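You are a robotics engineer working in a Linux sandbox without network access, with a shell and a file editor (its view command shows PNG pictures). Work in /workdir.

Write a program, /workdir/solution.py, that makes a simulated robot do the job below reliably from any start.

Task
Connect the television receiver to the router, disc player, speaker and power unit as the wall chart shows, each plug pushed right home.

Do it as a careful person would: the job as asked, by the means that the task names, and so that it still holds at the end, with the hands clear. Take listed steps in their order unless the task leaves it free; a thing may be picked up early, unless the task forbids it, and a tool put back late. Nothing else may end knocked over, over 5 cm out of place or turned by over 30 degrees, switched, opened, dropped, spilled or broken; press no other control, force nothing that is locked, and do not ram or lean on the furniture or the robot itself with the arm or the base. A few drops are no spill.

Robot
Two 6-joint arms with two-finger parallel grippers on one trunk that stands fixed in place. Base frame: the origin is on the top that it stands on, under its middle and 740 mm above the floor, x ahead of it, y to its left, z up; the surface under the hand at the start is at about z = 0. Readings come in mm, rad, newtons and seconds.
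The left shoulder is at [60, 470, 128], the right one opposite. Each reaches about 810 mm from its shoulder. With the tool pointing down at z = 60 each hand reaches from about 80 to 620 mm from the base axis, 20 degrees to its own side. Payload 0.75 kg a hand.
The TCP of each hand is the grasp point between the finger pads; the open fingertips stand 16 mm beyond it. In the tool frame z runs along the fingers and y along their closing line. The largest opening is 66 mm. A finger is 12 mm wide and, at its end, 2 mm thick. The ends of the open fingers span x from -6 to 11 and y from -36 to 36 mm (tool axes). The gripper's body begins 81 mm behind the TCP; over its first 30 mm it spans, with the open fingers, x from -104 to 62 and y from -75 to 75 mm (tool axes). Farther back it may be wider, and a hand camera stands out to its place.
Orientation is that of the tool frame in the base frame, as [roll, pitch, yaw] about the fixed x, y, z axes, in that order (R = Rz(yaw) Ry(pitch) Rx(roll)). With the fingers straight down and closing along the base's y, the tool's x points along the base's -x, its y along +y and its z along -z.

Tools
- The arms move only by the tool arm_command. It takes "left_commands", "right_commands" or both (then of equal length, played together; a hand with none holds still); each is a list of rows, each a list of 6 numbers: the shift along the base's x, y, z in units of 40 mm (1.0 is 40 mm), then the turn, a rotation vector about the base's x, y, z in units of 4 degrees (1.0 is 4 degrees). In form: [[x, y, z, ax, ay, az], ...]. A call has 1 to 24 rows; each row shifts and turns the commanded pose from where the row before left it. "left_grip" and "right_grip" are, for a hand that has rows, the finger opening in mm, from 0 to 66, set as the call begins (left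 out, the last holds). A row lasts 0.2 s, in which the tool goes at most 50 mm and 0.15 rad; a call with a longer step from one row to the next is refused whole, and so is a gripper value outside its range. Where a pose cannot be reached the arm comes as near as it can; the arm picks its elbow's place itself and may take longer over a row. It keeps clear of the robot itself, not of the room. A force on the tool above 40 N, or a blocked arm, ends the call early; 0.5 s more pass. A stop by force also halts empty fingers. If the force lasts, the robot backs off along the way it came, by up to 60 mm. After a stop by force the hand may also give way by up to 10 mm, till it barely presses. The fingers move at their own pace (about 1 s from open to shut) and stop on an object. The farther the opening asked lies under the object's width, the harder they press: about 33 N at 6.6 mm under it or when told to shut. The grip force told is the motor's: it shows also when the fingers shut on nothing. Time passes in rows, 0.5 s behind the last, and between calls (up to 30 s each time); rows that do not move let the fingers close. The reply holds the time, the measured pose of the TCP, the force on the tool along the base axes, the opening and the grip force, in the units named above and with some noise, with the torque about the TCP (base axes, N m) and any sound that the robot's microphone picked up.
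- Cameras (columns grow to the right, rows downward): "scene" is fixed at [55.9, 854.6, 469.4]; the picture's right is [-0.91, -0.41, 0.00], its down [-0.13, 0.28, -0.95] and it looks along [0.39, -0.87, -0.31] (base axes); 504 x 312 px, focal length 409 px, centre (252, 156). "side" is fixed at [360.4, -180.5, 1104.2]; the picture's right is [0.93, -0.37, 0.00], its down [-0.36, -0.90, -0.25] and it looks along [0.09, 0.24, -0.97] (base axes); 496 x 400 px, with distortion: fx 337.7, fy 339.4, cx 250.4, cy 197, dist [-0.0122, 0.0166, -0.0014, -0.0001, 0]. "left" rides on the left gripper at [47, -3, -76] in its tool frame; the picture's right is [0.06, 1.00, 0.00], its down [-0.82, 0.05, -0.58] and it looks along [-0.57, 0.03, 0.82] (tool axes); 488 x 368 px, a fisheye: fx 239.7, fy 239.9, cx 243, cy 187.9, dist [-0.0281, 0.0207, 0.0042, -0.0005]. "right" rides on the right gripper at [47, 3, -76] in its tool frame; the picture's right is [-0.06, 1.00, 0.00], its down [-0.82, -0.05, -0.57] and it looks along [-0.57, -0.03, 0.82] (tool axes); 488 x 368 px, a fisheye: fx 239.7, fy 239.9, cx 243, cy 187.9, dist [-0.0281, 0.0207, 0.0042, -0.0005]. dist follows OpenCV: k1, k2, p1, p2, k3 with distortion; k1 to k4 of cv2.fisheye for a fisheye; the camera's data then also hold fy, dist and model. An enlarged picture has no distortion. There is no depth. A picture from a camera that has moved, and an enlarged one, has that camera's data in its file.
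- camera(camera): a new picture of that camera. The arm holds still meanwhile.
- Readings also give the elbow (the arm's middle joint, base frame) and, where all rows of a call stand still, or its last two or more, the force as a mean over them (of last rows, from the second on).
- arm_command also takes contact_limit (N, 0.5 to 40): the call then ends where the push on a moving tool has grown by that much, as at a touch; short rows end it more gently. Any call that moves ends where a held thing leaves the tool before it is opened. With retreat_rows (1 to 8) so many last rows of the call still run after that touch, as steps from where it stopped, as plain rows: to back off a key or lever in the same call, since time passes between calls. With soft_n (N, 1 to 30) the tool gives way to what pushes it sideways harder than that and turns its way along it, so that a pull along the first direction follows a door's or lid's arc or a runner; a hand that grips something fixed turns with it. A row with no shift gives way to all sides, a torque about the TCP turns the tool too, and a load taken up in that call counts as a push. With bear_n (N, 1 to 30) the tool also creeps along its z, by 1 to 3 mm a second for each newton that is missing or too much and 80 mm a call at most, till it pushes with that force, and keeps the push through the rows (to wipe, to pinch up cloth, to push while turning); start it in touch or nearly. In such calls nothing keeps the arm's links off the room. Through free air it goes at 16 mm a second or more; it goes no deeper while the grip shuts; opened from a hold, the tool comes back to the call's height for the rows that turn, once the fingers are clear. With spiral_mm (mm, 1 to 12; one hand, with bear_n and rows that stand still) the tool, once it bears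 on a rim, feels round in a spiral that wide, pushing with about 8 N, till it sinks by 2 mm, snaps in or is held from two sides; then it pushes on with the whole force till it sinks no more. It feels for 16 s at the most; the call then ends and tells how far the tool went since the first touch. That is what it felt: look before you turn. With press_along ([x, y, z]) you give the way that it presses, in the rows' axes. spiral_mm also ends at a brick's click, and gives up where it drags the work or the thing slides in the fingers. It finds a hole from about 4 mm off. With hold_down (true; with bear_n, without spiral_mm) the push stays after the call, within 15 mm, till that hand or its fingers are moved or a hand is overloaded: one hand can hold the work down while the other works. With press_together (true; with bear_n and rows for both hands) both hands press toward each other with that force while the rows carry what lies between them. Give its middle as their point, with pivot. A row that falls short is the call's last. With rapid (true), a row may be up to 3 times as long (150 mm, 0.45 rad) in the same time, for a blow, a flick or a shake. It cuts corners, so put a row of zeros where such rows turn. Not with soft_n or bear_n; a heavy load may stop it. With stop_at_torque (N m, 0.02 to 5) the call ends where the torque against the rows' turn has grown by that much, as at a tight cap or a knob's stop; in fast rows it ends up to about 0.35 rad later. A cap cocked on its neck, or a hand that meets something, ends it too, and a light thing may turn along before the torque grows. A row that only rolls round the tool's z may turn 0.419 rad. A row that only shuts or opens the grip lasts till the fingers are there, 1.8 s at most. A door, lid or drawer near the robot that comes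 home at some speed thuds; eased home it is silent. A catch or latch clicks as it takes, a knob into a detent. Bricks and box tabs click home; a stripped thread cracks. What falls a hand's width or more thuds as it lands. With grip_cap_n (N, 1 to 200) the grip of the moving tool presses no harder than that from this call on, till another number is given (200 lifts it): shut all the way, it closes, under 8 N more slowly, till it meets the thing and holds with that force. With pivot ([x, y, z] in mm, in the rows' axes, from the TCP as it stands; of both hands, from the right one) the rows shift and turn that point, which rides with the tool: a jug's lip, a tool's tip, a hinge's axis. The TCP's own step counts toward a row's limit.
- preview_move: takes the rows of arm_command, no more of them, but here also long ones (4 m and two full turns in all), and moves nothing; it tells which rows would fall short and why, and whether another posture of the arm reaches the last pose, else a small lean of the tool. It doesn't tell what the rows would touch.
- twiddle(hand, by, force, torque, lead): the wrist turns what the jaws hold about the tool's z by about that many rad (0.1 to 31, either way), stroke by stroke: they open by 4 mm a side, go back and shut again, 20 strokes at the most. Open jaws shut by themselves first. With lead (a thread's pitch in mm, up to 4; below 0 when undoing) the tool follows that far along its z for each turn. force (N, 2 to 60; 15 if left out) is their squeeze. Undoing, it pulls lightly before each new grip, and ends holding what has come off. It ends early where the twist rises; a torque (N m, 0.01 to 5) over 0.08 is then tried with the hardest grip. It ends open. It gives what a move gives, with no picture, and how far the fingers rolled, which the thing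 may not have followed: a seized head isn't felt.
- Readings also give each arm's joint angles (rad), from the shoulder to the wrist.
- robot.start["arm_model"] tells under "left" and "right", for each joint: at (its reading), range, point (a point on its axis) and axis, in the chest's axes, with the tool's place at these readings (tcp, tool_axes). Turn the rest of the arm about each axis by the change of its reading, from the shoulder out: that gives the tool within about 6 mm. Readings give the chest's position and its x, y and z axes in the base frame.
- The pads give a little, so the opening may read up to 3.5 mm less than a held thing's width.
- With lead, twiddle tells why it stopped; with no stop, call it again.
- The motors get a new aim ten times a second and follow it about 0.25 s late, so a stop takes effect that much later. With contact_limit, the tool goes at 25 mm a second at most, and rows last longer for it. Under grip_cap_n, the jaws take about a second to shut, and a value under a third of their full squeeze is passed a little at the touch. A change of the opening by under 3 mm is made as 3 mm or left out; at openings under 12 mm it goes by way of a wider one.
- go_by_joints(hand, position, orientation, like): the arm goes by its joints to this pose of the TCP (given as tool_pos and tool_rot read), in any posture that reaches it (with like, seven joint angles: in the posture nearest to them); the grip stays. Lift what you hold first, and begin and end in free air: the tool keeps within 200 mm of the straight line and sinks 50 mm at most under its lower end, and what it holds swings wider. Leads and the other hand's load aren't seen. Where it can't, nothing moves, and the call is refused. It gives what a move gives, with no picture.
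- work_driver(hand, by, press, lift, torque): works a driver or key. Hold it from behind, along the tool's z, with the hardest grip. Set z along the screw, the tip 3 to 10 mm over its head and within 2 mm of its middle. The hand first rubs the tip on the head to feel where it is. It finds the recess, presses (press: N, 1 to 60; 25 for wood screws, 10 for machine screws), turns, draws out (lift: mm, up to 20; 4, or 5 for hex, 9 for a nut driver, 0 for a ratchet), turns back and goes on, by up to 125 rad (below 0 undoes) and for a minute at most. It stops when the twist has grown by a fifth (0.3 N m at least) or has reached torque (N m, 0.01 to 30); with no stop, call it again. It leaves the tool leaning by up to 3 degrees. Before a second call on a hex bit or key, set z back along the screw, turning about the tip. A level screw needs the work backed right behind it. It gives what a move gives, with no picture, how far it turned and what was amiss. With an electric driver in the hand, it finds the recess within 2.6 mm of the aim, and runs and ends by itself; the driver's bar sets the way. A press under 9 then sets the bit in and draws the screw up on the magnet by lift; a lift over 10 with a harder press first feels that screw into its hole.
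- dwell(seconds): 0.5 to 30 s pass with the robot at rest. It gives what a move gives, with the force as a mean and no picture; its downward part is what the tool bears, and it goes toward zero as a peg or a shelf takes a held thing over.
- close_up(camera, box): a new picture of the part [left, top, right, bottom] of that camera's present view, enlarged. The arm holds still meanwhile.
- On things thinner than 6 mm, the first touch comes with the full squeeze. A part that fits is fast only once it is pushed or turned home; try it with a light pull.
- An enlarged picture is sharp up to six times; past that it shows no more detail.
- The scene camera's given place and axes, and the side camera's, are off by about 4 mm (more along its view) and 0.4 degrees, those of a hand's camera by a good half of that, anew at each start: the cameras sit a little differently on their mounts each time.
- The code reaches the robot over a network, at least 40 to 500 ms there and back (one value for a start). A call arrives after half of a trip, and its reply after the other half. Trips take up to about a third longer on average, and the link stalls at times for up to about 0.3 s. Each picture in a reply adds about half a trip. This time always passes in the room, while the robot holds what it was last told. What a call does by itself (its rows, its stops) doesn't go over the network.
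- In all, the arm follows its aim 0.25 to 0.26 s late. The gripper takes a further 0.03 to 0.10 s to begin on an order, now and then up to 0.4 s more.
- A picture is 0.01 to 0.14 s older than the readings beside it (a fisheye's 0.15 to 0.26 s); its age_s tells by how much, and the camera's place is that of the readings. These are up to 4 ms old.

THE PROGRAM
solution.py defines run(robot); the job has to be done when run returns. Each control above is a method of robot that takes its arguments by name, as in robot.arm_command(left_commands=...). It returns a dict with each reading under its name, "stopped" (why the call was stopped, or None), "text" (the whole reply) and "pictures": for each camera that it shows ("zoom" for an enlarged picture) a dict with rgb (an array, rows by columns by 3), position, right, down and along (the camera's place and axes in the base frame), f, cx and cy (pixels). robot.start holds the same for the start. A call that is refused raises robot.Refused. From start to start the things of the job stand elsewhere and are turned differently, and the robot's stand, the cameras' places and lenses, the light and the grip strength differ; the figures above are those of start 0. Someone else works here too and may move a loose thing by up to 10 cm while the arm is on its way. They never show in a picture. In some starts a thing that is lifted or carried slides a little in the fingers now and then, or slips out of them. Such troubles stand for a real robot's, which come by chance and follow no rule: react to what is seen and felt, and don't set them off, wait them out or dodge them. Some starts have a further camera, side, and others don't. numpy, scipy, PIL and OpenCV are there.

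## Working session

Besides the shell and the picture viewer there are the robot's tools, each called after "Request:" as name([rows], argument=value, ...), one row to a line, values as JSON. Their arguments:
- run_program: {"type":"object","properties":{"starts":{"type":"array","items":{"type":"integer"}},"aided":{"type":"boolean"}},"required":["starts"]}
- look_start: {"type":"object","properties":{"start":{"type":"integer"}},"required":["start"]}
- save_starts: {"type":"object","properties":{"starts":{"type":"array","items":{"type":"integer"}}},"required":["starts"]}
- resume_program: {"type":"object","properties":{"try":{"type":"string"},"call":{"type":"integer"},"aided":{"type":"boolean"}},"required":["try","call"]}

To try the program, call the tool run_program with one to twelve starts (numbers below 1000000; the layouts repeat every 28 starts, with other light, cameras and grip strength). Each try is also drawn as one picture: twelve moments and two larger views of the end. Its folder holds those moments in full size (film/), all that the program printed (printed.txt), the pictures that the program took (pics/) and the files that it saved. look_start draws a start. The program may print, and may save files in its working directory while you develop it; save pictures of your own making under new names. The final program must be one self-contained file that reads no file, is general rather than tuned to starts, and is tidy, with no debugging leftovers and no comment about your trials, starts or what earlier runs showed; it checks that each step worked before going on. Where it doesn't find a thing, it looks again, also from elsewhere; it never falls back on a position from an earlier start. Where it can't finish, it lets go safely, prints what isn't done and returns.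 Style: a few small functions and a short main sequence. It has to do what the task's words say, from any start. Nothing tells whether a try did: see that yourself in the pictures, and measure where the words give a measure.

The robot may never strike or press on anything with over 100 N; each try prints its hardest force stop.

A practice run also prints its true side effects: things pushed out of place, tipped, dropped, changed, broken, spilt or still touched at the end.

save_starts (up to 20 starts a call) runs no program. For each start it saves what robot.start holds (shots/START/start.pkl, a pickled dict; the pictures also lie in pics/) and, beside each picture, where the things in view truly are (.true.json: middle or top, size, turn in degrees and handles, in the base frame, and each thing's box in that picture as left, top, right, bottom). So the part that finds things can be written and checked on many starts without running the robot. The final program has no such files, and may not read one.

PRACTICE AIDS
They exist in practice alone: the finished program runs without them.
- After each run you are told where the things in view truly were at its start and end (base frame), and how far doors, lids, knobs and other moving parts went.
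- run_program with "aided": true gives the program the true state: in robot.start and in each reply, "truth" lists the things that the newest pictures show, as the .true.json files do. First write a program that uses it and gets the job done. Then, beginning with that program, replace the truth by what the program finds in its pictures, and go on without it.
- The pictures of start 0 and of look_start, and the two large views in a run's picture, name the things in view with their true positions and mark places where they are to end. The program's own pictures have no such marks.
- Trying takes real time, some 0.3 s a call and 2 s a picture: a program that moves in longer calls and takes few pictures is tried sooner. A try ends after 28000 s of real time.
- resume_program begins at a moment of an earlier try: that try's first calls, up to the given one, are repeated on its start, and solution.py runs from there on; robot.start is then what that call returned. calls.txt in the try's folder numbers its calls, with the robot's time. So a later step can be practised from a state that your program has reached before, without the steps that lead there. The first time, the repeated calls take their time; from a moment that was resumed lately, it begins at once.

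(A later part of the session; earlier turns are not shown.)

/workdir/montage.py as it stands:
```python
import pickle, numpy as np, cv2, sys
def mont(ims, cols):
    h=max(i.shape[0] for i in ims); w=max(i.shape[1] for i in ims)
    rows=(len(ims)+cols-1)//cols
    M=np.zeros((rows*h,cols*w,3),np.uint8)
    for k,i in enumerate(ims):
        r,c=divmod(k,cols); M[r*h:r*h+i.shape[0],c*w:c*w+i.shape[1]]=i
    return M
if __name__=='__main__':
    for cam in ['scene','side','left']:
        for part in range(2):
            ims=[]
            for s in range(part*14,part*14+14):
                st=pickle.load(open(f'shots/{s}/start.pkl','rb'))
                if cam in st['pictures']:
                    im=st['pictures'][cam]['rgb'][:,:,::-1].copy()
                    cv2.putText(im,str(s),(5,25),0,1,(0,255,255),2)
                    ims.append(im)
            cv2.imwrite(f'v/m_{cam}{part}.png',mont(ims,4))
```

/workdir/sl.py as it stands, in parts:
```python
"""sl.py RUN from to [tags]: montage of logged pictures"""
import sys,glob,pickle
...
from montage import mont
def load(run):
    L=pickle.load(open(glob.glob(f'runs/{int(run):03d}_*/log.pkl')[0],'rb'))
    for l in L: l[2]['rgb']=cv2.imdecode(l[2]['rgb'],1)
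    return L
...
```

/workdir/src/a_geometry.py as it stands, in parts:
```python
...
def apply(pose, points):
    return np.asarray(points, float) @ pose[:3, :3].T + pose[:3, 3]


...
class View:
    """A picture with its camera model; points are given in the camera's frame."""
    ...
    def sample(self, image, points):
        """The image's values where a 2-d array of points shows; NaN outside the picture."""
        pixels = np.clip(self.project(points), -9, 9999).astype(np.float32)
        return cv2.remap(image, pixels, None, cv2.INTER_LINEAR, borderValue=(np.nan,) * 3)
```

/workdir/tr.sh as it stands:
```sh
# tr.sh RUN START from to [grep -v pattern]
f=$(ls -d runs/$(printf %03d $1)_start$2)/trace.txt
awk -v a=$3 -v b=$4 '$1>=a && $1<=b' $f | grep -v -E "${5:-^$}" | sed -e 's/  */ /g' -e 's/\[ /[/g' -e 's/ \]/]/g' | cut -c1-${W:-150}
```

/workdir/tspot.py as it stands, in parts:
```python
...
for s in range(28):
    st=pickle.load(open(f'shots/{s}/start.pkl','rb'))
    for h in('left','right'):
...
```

```bash
cd /workdir; sh tr.sh 18 0 0 1000 "spot|obs|share|creep|push.*[^P]$|down|places|gaps" | head -60
```

```text
 23 PLAN network ('router', 'NETWORK') left [40] [446. 146.] -11
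 31 gripped 12.7 good 
 64 push 13 [34.2 1.3 -0.1] [-18.6, 3.1, 1.2] SNAP
 69 standing out 0.29856863076145146
 73 PLAN network ('receiver', 'NETWORK') left [34] [399. 77.] -60
 81 gripped 12.7 good 
 106 push 15 [13.3 0.9 0.4] [-15.4, 2.9, -0.4] SNAP
 111 standing out -0.2888608498615213
 115 PLAN video ('receiver', 'VIDEO IN') left [40] [403. 200.] 20
 124 gripped 19.0 good 
 144 push 15 [9.7 0.2 -0.2] [-20.6, 8.0, -0.3] SNAP
 149 standing out 1.7649048085580716
 153 PLAN video ('disc player', 'VIDEO OUT') left [40] [381. 248.] 47
 162 gripped 18.7 good 
 183 push 12 [10.8 -0.4 -0.4] [-19.8, 7.7, 2.3] SNAP
 188 standing out -0.09988220200671094
 193 PLAN audio ('speaker', 'AUDIO IN') right [40] [408. -237.] 7
 201 gripped 10.9 good 
 220 push 12 [10.6 0.8 0.2] [-14.0, -1.9, 0.6] SNAP
 225 standing out 0.13865584911758333
 228 PLAN audio ('receiver', 'AUDIO OUT') right [40] [406. -113.] 9
 237 gripped 10.9 good 
 258 push 13 [10.4 0.5 0.9] [-18.4, -6.3, 2.9] SNAP
 263 standing out 0.07940731367386888
 269 PLAN power ('receiver', 'POWER') right [40] [451. -68.] -1
 277 gripped 11.4 good 
 298 push 21 [9.3 -0.2 0.6] [-25.8, -4.4, 2.2] SNAP
 303 standing out -0.048058055007572875
 306 PLAN power ('power unit', 'POWER') right [40] [448. -173.] 3
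 316 gripped 11.7 POOR 
 317 relay power crowded
 328 PLAN power ('power unit', 'POWER') right [40] [381. -320.] -34
 337 gripped 11.7 good 
 352 trying again: the power unit isn't seen
 356 PLAN power ('power unit', 'POWER') right [40] [372. -314.] -23
 364 gripped 11.7 good 
 369 SURPRISE power unit 1828
 375 ! right hand out of reach, approached as far as the arm can: row 13 (row 13: joint 6 at its end (1 is at the shoulder); short by 14.0 mm and 0.07
 377 ! right hand out of reach, approached as far as the arm can: row 10 (row 10: joint 5 at its end (1 is at the shoulder); short by 19.0 mm and 0.07
 377 ! heard: pop
 378 ! right hand out of reach, approached as far as the arm can: row 20 (row 20: joint 5 at its end (1 is at the shoulder); short by 14.0 mm and 0.10
 379 ! right hand out of reach, approached as far as the arm can: row 1 (row 1: joint 5 at its end (1 is at the shoulder); short by 12.0 mm and 0.105 
 381 ! right hand out of reach, approached as far as the arm can: row 4 (row 4: joint 4, 5 at its end (1 is at the shoulder); short by 23.0 mm and 0.0
 382 ! right hand out of reach, approached as far as the arm can: row 1 (row 1: joint 4, 5 at its end (1 is at the shoulder); short by 34.0 mm and 0.1
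 383 ! right hand out of reach, approached as far as the arm can: row 13 (row 13: the arm is stretched; short by 9.0 mm and 0.017 rad)
 384 ! right hand out of reach, approached as far as the arm can: row 15 (row 15: joint 5 at its end (1 is at the shoulder); short by 7.0 mm and 0.07 
 385 ! right hand out of reach, approached as far as the arm can: row 1 (row 1: joint 5 at its end (1 is at the shoulder); short by 20.0 mm and 0.122 
 386 ! right hand out of reach, approached as far as the arm can: row 5 (row 5: joint 4 at its end (1 is at the shoulder); short by 7.0 mm and 0.017 r
 387 ! right hand out of reach, approached as far as the arm can: row 1 (row 1: joint 4 at its end (1 is at the shoulder); short by 8.0 mm and 0.052 r
 388 ! right hand out of reach, approached as far as the arm can: row 8 (row 8: joint 4 at its end (1 is at the shoulder); short by 12.0 mm and 0.035 
 389 ! right hand out of reach, approached as far as the arm can: row 1 (row 1: joint 4 at its end (1 is at the shoulder); short by 10.0 mm and 0.052 
 390 ! right hand out of reach, approached as far as the arm can: row 1 (row 1: joint 4 at its end (1 is at the shoulder); short by 24.0 mm and 0.105 
 391 ! right hand out of reach, approached as far as the arm can: row 1 (row 1: joint 4 at its end (1 is at the shoulder); short by 21.0 mm and 0.087 
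 393 ! right hand out of reach, approached as far as the arm can: row 3 (row 3: joint 4 at its end (1 is at the shoulder); short by 12.0 mm and 0.035 
 394 ! right hand out of reach, approached as far as the arm can: row 5 (row 5: joint 4 at its end (1 is at the shoulder); short by 7.0 mm and 0.017 r
 395 ! right hand out of reach, approached as far as the arm can: row 1 (row 1: joint 2, 4 at its end (1 is at the shoulder); short by 22.0 mm and 0.1
 395 ! stopped in row 2 (right hand): the force on the tool passed its limit at 55 N (the readings are from after the stop); the commanded pose is now
 397 ! right hand out of reach, approached as far as the arm can: row 2 (row 2: joint 4, 5 at its end (1 is at the shoulder); short by 10.0 mm and 0.0
 407 ! right hand out of reach, approached as far as the arm can: row 1 (row 1: the arm would meet the robot's body; short by 3.0 mm and 0.017 rad)
 409 trying again: the right arm stopped: stopped in row 2 (right hand): the force on the tool passed its limit at 55 N (the readings are from after t
```

View /workdir/runs/018_start0/film.png

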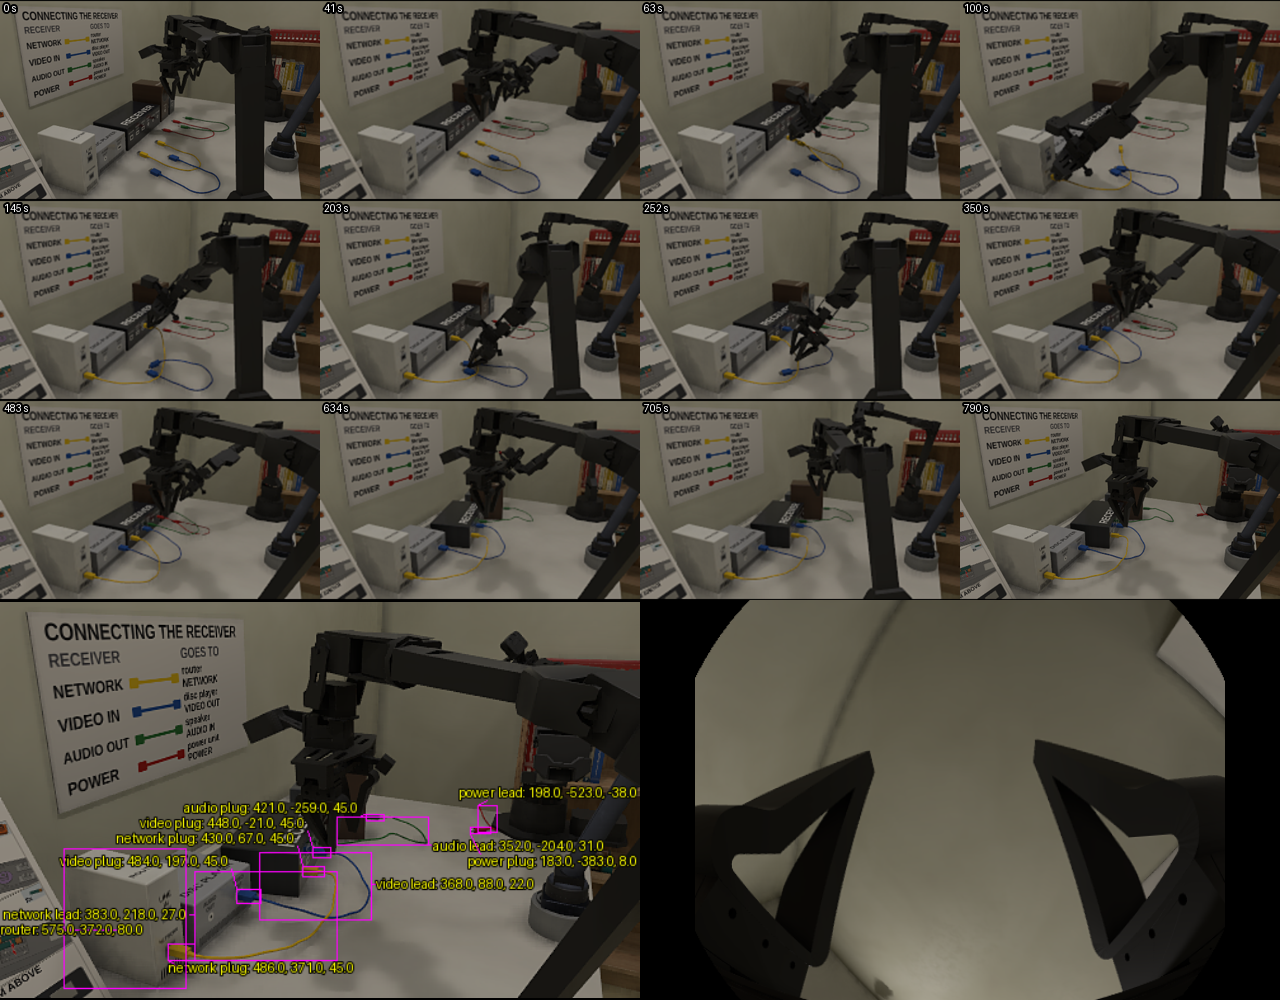

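```bash
cd /workdir; W=130 sh tr.sh 18 0 303 374 "spot|creep"; echo; W=130 sh tr.sh 18 1 260 318 "spot|creep"; python sl.py 18 0 0 >/dev/null 2>&1; sed -i 's/def load(run):/def load(run):\n    run,_,st=str(run).partition("_")/; s/_\*\/log.pkl/_start{st or "*"}\/log.pkl/' sl.py; sed -i "s/{st or \"\*\"}/{st or chr(42)}/" sl.py; python sl.py 18_0 306 374
```

```text
 303 plug share 0.73 [0. 0. 0. -0.3 -0.4 0.1] | true-est [2.5 -0.6 1.1] yaw -0 tilt 90 vs 90 at [485.0, -107.0, 45.0] [38.0, 52.0]
 303 standing out -0.048058055007572875
 306 plug share 0.39 [-1.7 1.6 -0.5 -0. 2. 3.] | true-est [1.6 -0.9 0.5] yaw 5 tilt 90 vs 92 at [435.0, -175.0, 7.0] [-1.0, 14.0]
 306 PLAN power ('power unit', 'POWER') right [40] [448. -173.] 3
 309 plug share 0.64 [-1.1 0.6 -0.6 1.2 -0.9 4.8] | true-est [2.7 -0.2 1.3] yaw 0 tilt 90 vs 91 at [435.0, -175.0, 7.0] [-1.0, 14.
 309 gaps [[18.0, 3.0], [18.0, 2.0], [18.0, 3.0], [18.0, 0.0], [18.0, 4.5], [18.0, 0.0]] ahead [18. 11.5]
 315 down [0.1 4.5 -3.8 -0.4 -0.2 -0.3] [-10.6, -6.8, 9.9]
 316 gripped 11.7 POOR 
 317 relay power crowded
 319 places [0.1 0.1 0.1 0.1 0.09 0.09 0.08 0.11 0.11 0.11 0.11 0.11 0.11 0.11 0.11 0.12 0.12 0.12 0.12 0.12 0.12]
 327 plug share 0.82 [-1. -1.3 0.5 0.9 0.2 -4.1] | true-est [2. 0.7 -0.1] yaw 0 tilt 90 vs 90 at [371.0, -311.0, 7.0] [-1.0, 14.0]
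 328 plug share 0.07 [0.6 -0.1 -0. 0. -0.1 -0.2] | true-est [-11.4 -7.1 38.5] yaw -157 tilt 90 vs 90 at [483.0, -152.0, 45.0] [38.
 328 PLAN power ('power unit', 'POWER') right [40] [381. -320.] -34
 331 plug share 0.74 [-1.2 -0.3 -0.9 -0.4 0.3 0.1] | true-est [3.1 0.3 0.7] yaw 0 tilt 90 vs 91 at [371.0, -311.0, 7.0] [-1.0, 14.
 331 gaps [[18, 18], [18, 18], [18, 18], [18, 18], [18, 18], [18, 18]] ahead [18 18]
 336 down [2. -0.6 -4.3 0.1 -0.1 -0.4] [-10.0, -1.4, 16.0]
 337 gripped 11.7 good 
 340 obs right power unit score 0.22 support 64 [-7.1 -6. -1.5 -0. 0.1 -0.6]
 342 obs right power unit score 0.12 support 31 [-23.9 39.7 -0.6 -0.1 0. -5.3]
 344 obs right power unit score 0.17 support 74 [113.5 -18.4 1. 0.1 -0.1 -7.]
 347 places [0.12 0.09 0.14 0.06 0.08 0.1 0.04 0.11 0.11 0.11 0.11 0.11 0.12 0.1 0.11 0.12 0.12 0.12 0.12 0.12 0.12]
 352 trying again: the power unit isn't seen
 355 plug share 0.81 [-2. -0.8 0.4 -0.4 0.6 -3.3] | true-est [0.8 0.3 -0.1] yaw 0 tilt 90 vs 91 at [359.0, -308.0, 7.0] [-1.0, 14.
 356 plug share 0.06 [1.1 0.3 -0. 0. 0. 2.3] | true-est [-11. -6.4 38.5] yaw -159 tilt 90 vs 90 at [483.0, -152.0, 45.0] [38.0, 52
 356 PLAN power ('power unit', 'POWER') right [40] [372. -314.] -23
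 359 plug share 0.72 [-1. -1.1 -1.6 -0.3 -0.5 0.1] | true-est [2.3 1. 1.6] yaw 0 tilt 90 vs 90 at [359.0, -308.0, 7.0] [-1.0, 14.0
 359 gaps [[18, 18], [18, 18], [18, 18], [18, 18], [18, 18], [18, 18]] ahead [18 18]
 363 down [0.9 0.8 -3.9 -0.3 -0.1 -0.2] [-16.9, -7.2, 19.1]
 364 gripped 11.7 good 
 367 obs right power unit score 0.23 support 109 [0.6 -15.5 -0.1 0. 0. -0.7]
 369 obs right power unit score 0.40 support 219 [-2.5 -25.8 -0.1 0.2 -0.1 10.9]
 369 SURPRISE power unit 1828
 370 held share 0.49 [-0.7 -0.9 0.2 0. 0.9 -0.2] | true-est [2.8 0. 0.6] yaw -0 tilt 89 vs 91 at [421.0, -280.0, 102.0] [94.0, 110
 373 held share 0.43 [-4.7 -0.4 11. 0.1 -27.3 -0.2] | true-est [2.9 -1.3 1.] yaw 8 tilt 123 vs 63 at [459.0, -315.0, 47.0] [26.0, 
 374 obs right power unit score 1.00 support 179 [-0.2 0.5 -0.1 0.3 0. 0.2]

 260 gripped 10.8 good 
 263 obs right receiver score 0.51 support 1068 [0.9 0.2 -0.7 -0. -0.1 -0.3]
 264 held share 0.45 [0.6 0.9 -0.3 -0.1 1.3 -0.3] | true-est [7.4 -0.4 -0.9] yaw 0 tilt 89 vs 92 at [425.0, -38.0, 99.0] [92.0, 10
 267 held share 0.41 [-0.4 -0.7 -0.4 0.2 0.7 -0.1] | true-est [7.5 -0.3 -0.3] yaw 0 tilt 90 vs 91 at [464.0, -16.0, 43.0] [36.0, 4
 268 obs right receiver score 1.00 support 339 [0.2 -0.3 -0.2 -0. 0.1 0.]
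 274 push 0 [-2.6 0.2 0.] [-8.5, -9.7, 3.5] 
 275 push 3 [-0.3 0.1 -0.5] [-6.2, -3.6, 1.2] 
 276 push 3 [0.4 -0. -0.5] [-9.6, -10.9, -0.3] 
 277 push 6 [0.9 -0.3 -0.4] [-11.3, -7.2, 0.0] 
 278 push 9 [3.3 -0.5 -0.3] [-10.4, -1.1, 1.6] 
 279 push 9 [3.6 -0.6 -0.3] [-17.3, -10.7, 1.5] 
 280 push 12 [4.1 -0.6 -0.2] [-18.6, -10.6, 0.9] 
 281 push 15 [4.6 -0.9 -0.1] [-22.8, -9.8, 1.6] 
 282 push 18 [5. -0.9 -0.1] [-23.1, -8.6, 1.7] 
 283 push 21 [5.1 -0.8 -0.1] [-23.6, -8.4, 2.0] 
 284 push 24 [5.2 -0.9 -0.1] [-24.4, -7.9, 1.1] 
 285 push 27 [5.3 -0.9 0.1] [-23.0, -7.6, 2.4] 
 286 push 30 [5.4 -0.9 0.1] [-21.8, -6.5, 2.1] 
 290 obs right receiver score 0.66 support 1120 [0.6 0.7 1. 0.2 -0.2 -0.]
 291 plug share 0.70 [-6.5 -0.2 0. 0.6 -1. 0.4] | true-est [5.7 -0.6 0.2] yaw -0 tilt 91 vs 89 at [482.0, -17.0, 44.0] [37.0, 51.0
 291 standing out 6.538373711606937
 294 plug share 0.72 [-1.3 -0. 1.6 0.6 -0.1 -0.3] | true-est [7.1 -0.9 -1.6] yaw 1 tilt 91 vs 90 at [482.0, -17.0, 44.0] [37.0, 51
 294 gaps [[18, 18], [18, 18], [18, 18], [18, 18], [18, 18], [18, 18]] ahead [18 18]
 300 down [1.2 -0.8 0.8 0.1 0.3 0.2] [-5.5, -8.6, 0.9]
 301 gripped 10.8 good 
 302 push 0 [6.3 -0.4 1.8] [-7.9, -10.7, 3.2] 
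 303 push 3 [6.3 -0.6 1.7] [-13.1, -12.9, 5.2] 
 304 push 6 [6.4 -0.8 1.6] [-10.2, -4.8, 5.9] 
 305 push 9 [6.4 -1. 1.5] [-18.7, -12.3, 5.9] 
 306 push 12 [6.4 -1. 1.3] [-22.0, -12.8, 7.5] 
 307 push 15 [6.5 -1.1 1.3] [-24.3, -10.1, 6.0] 
 308 push 18 [6.5 -1.2 1.1] [-22.2, -4.5, 8.5] 
 309 push 21 [6.5 -1.2 1.1] [-22.7, -5.5, 7.8] 
 310 push 24 [6.5 -1.2 1.1] [-22.7, -4.3, 6.8] 
 311 push 27 [6.5 -1.2 1.] [-23.5, -4.3, 8.4] 
 312 push 30 [6.6 -1.2 1.] [-23.1, -4.8, 7.5] 
 316 obs right receiver score 0.60 support 1050 [0.6 -0.6 -0.5 -0.1 -0.1 -0.]
 317 plug share 0.67 [-5.4 0.2 -0. -0.6 -0.6 -0.6] | true-est [4.8 -1. 0.1] yaw 1 tilt 91 vs 89 at [482.0, -17.0, 44.0] [37.0, 52.
 317 standing out 5.396242035992884
```

View /workdir/v/a.png

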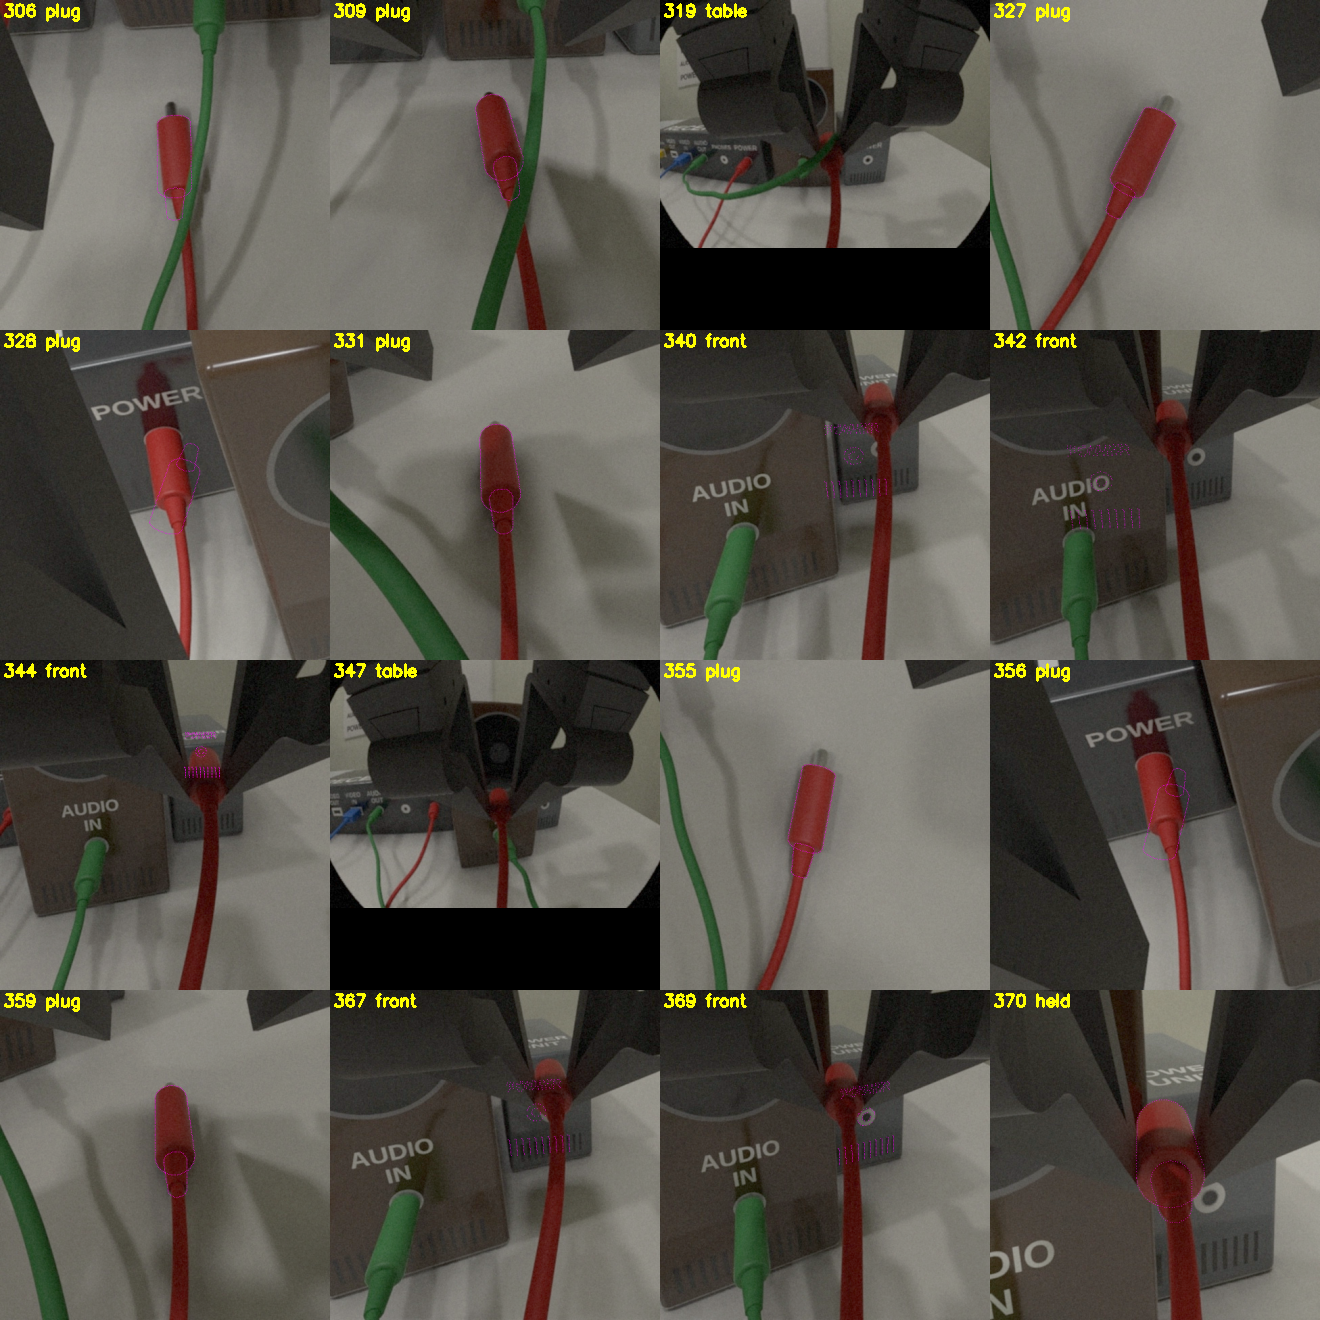

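```bash
cd /workdir; python - <<'E'
from sl import *
ims=[]
for s,h in ((0,'left'),(2,'left'),(6,'left'),(24,'left'),(0,'right'),(8,'right'),(13,'right'),(19,'right')):
    st=pickle.load(open(f'shots/{s}/start.pkl','rb')); v=View(st['pictures'][h]); c=150 if h=='left' else -130
    if s==13: c=-30
    xs,ys=np.meshgrid(np.arange(470,170,-.75),np.arange(c+150,c-150,-.75),indexing='ij')
    im=np.nan_to_num(v.sample(st['pictures'][h]['rgb'].astype(np.float32),apply(inv(v.pose),np.stack([xs,ys,0*xs+3],-1))))
    im=(255*(im[:,:,::-1]/255)**.7).astype(np.uint8).copy(); cv2.putText(im,str(s),(3,16),0,.6,(0,255,255),2); ims.append(im)
cv2.imwrite('v/a.png',mont(ims,4))
E
```

```text
(no output)
```

View /workdir/v/a.png

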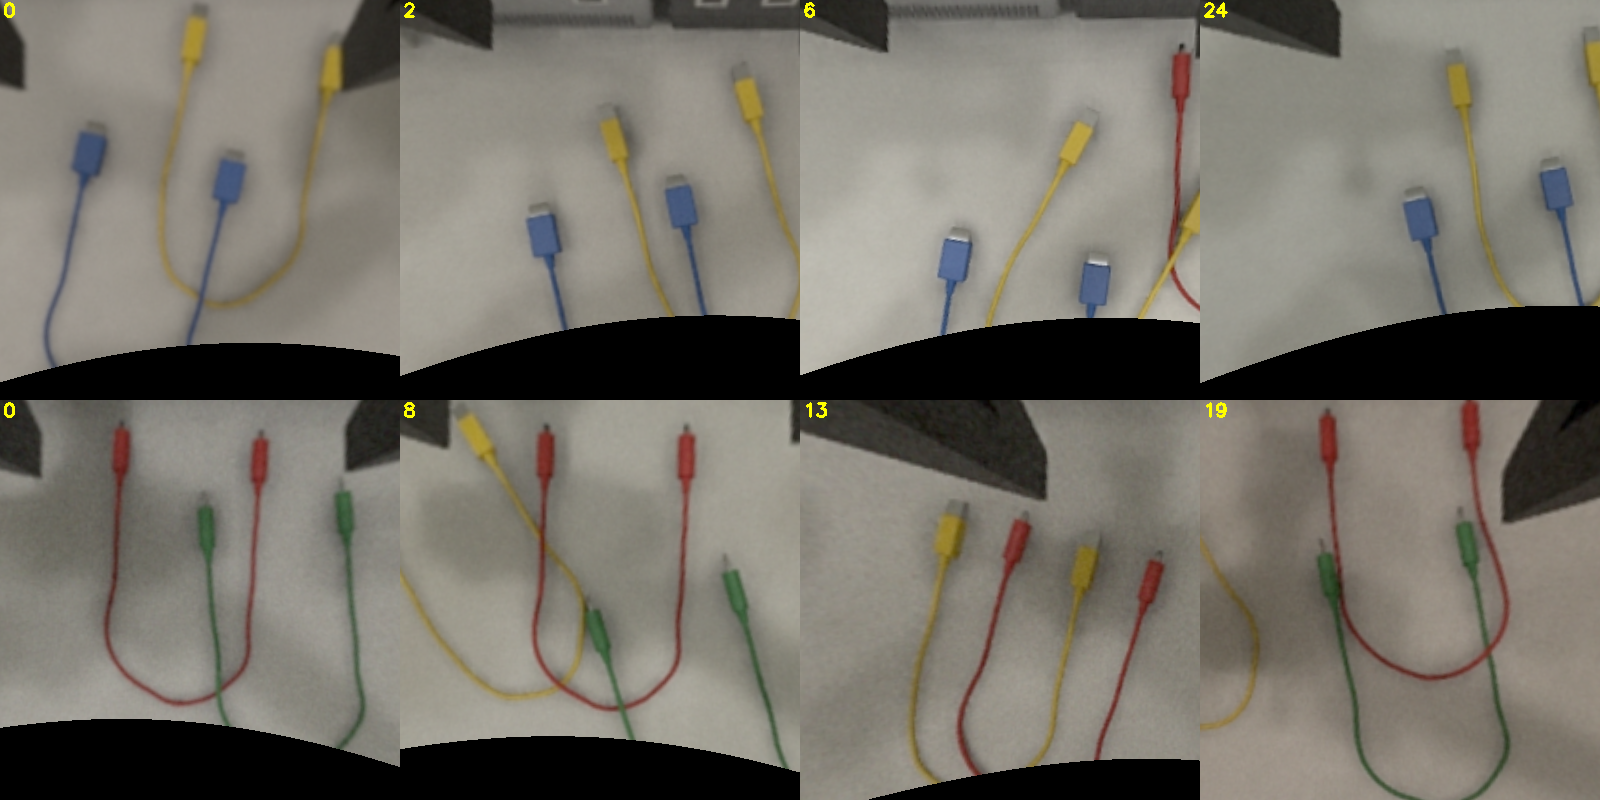

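```bash
cd /workdir; ls; wc -l src/*.py dbg.py; cat build.sh; cat src/head.py src/a_geometry.py
```

```text
build.sh
calib_face.py
calib_face2.py
calib_face3.py
calib_plug.py
calib_plug2.py
calib_words.py
cam0.py
dbg.py
errs.py
ex_head.py
faceavg.pkl
facefits.pkl
facefits2.pkl
geo.py
held1.pkl
ident.py
ident2.py
ident3.pkl
ident3.py
ident3fit.pkl
iksurvey.py
kin0.py
lag.py
lay.py
lib0.py
montage.py
pics
plugfits.pkl
rect0.py
runs
shots
showlog.py
sl.py
solution.py
src
src_old
start0
survey3.pkl
t1.py
t2.py
t3.py
t4.py
tcommon.py
tf.py
tr.sh
ts.py
tspot.py
v
words.txt
   66 src/a_geometry.py
  110 src/b_faces.py
  110 src/c_fit.py
  139 src/d_plugs.py
  115 src/e_room.py
  156 src/f_arm.py
  120 src/g_look.py
  102 src/h_plan.py
   10 src/head.py
  176 src/i_hand.py
   59 src/j_job.py
   40 dbg.py
 1203 total
cat src/head.py src/[a-y]_*.py dbg.py > lib0.py; cp lib0.py solution.py; python -c "import solution"
import base64
import itertools
import zlib

import cv2
import numpy as np
from numpy.linalg import inv, norm
from scipy.spatial.transform import Rotation


# ---------------------------------------------------------------- geometry

def frame(rot=np.eye(3), pos=(0, 0, 0)):
    pose = np.eye(4)
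    pose[:3, :3], pose[:3, 3] = rot, pos
    return pose


def shift(x=0.0, y=0.0, z=0.0):
    return frame(pos=(x, y, z))


def turn(axis, degrees):
    return frame(Rotation.from_euler(axis, degrees, degrees=True).as_matrix())


def twist(step):
    """Pose made of a shift (mm) and a rotation vector (rad)."""
    return frame(cv2.Rodrigues(np.array(step[3:6], float))[0], step[:3])


def apply(pose, points):
    return np.asarray(points, float) @ pose[:3, :3].T + pose[:3, 3]


def gap(start, end):
    """Shift and rotation vector, in the outer axes, that lead from one pose to another."""
    spin = Rotation.from_matrix(end[:3, :3] @ start[:3, :3].T).as_rotvec()
    return np.r_[end[:3, 3] - start[:3, 3], spin]


def heading(pose):
    return np.degrees(np.arctan2(pose[1, 0], pose[0, 0]))


class View:
    """A picture with its camera model; points are given in the camera's frame."""

    def __init__(self, picture):
        self.lens = picture
        self.rgb = cv2.GaussianBlur(picture["rgb"].astype(np.float32), (0, 0), 0.7)
        self.grey = self.rgb.mean(2)
        coarse = self.rgb[::6, ::6].reshape(-1, 3) + 1
        tones = coarse / coarse.mean(1, keepdims=True)
        plain = (np.ptp(tones, axis=1) < 0.45) & (coarse.mean(1) >= np.median(coarse.mean(1)))
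        self.white = np.median(tones[plain], 0) if plain.any() else np.ones(3)
        axes = np.stack([picture["right"], picture["down"], picture["along"]], 1)
        self.pose = frame(Rotation.from_matrix(axes).as_matrix(), picture["position"])

    def project(self, points):
        lens = self.lens
        x, y, z = np.moveaxis(points, -1, 0)
        if lens.get("model") == "fisheye":
            radius = np.hypot(x, y) + 1e-9
            angle = np.arctan2(radius, z)
            scale = angle * np.polyval([*lens["dist"][::-1], 1], angle ** 2) / radius
        else:
            scale = 1 / np.maximum(z, 1.0)
        return np.stack([lens["cx"] - 0.5 + lens["f"] * x * scale,
                         lens["cy"] - 0.5 + lens.get("fy", lens["f"]) * y * scale], -1)

    def sample(self, image, points):
        """The image's values where a 2-d array of points shows; NaN outside the picture."""
        pixels = np.clip(self.project(points), -9, 9999).astype(np.float32)
        return cv2.remap(image, pixels, None, cv2.INTER_LINEAR, borderValue=(np.nan,) * 3)
```

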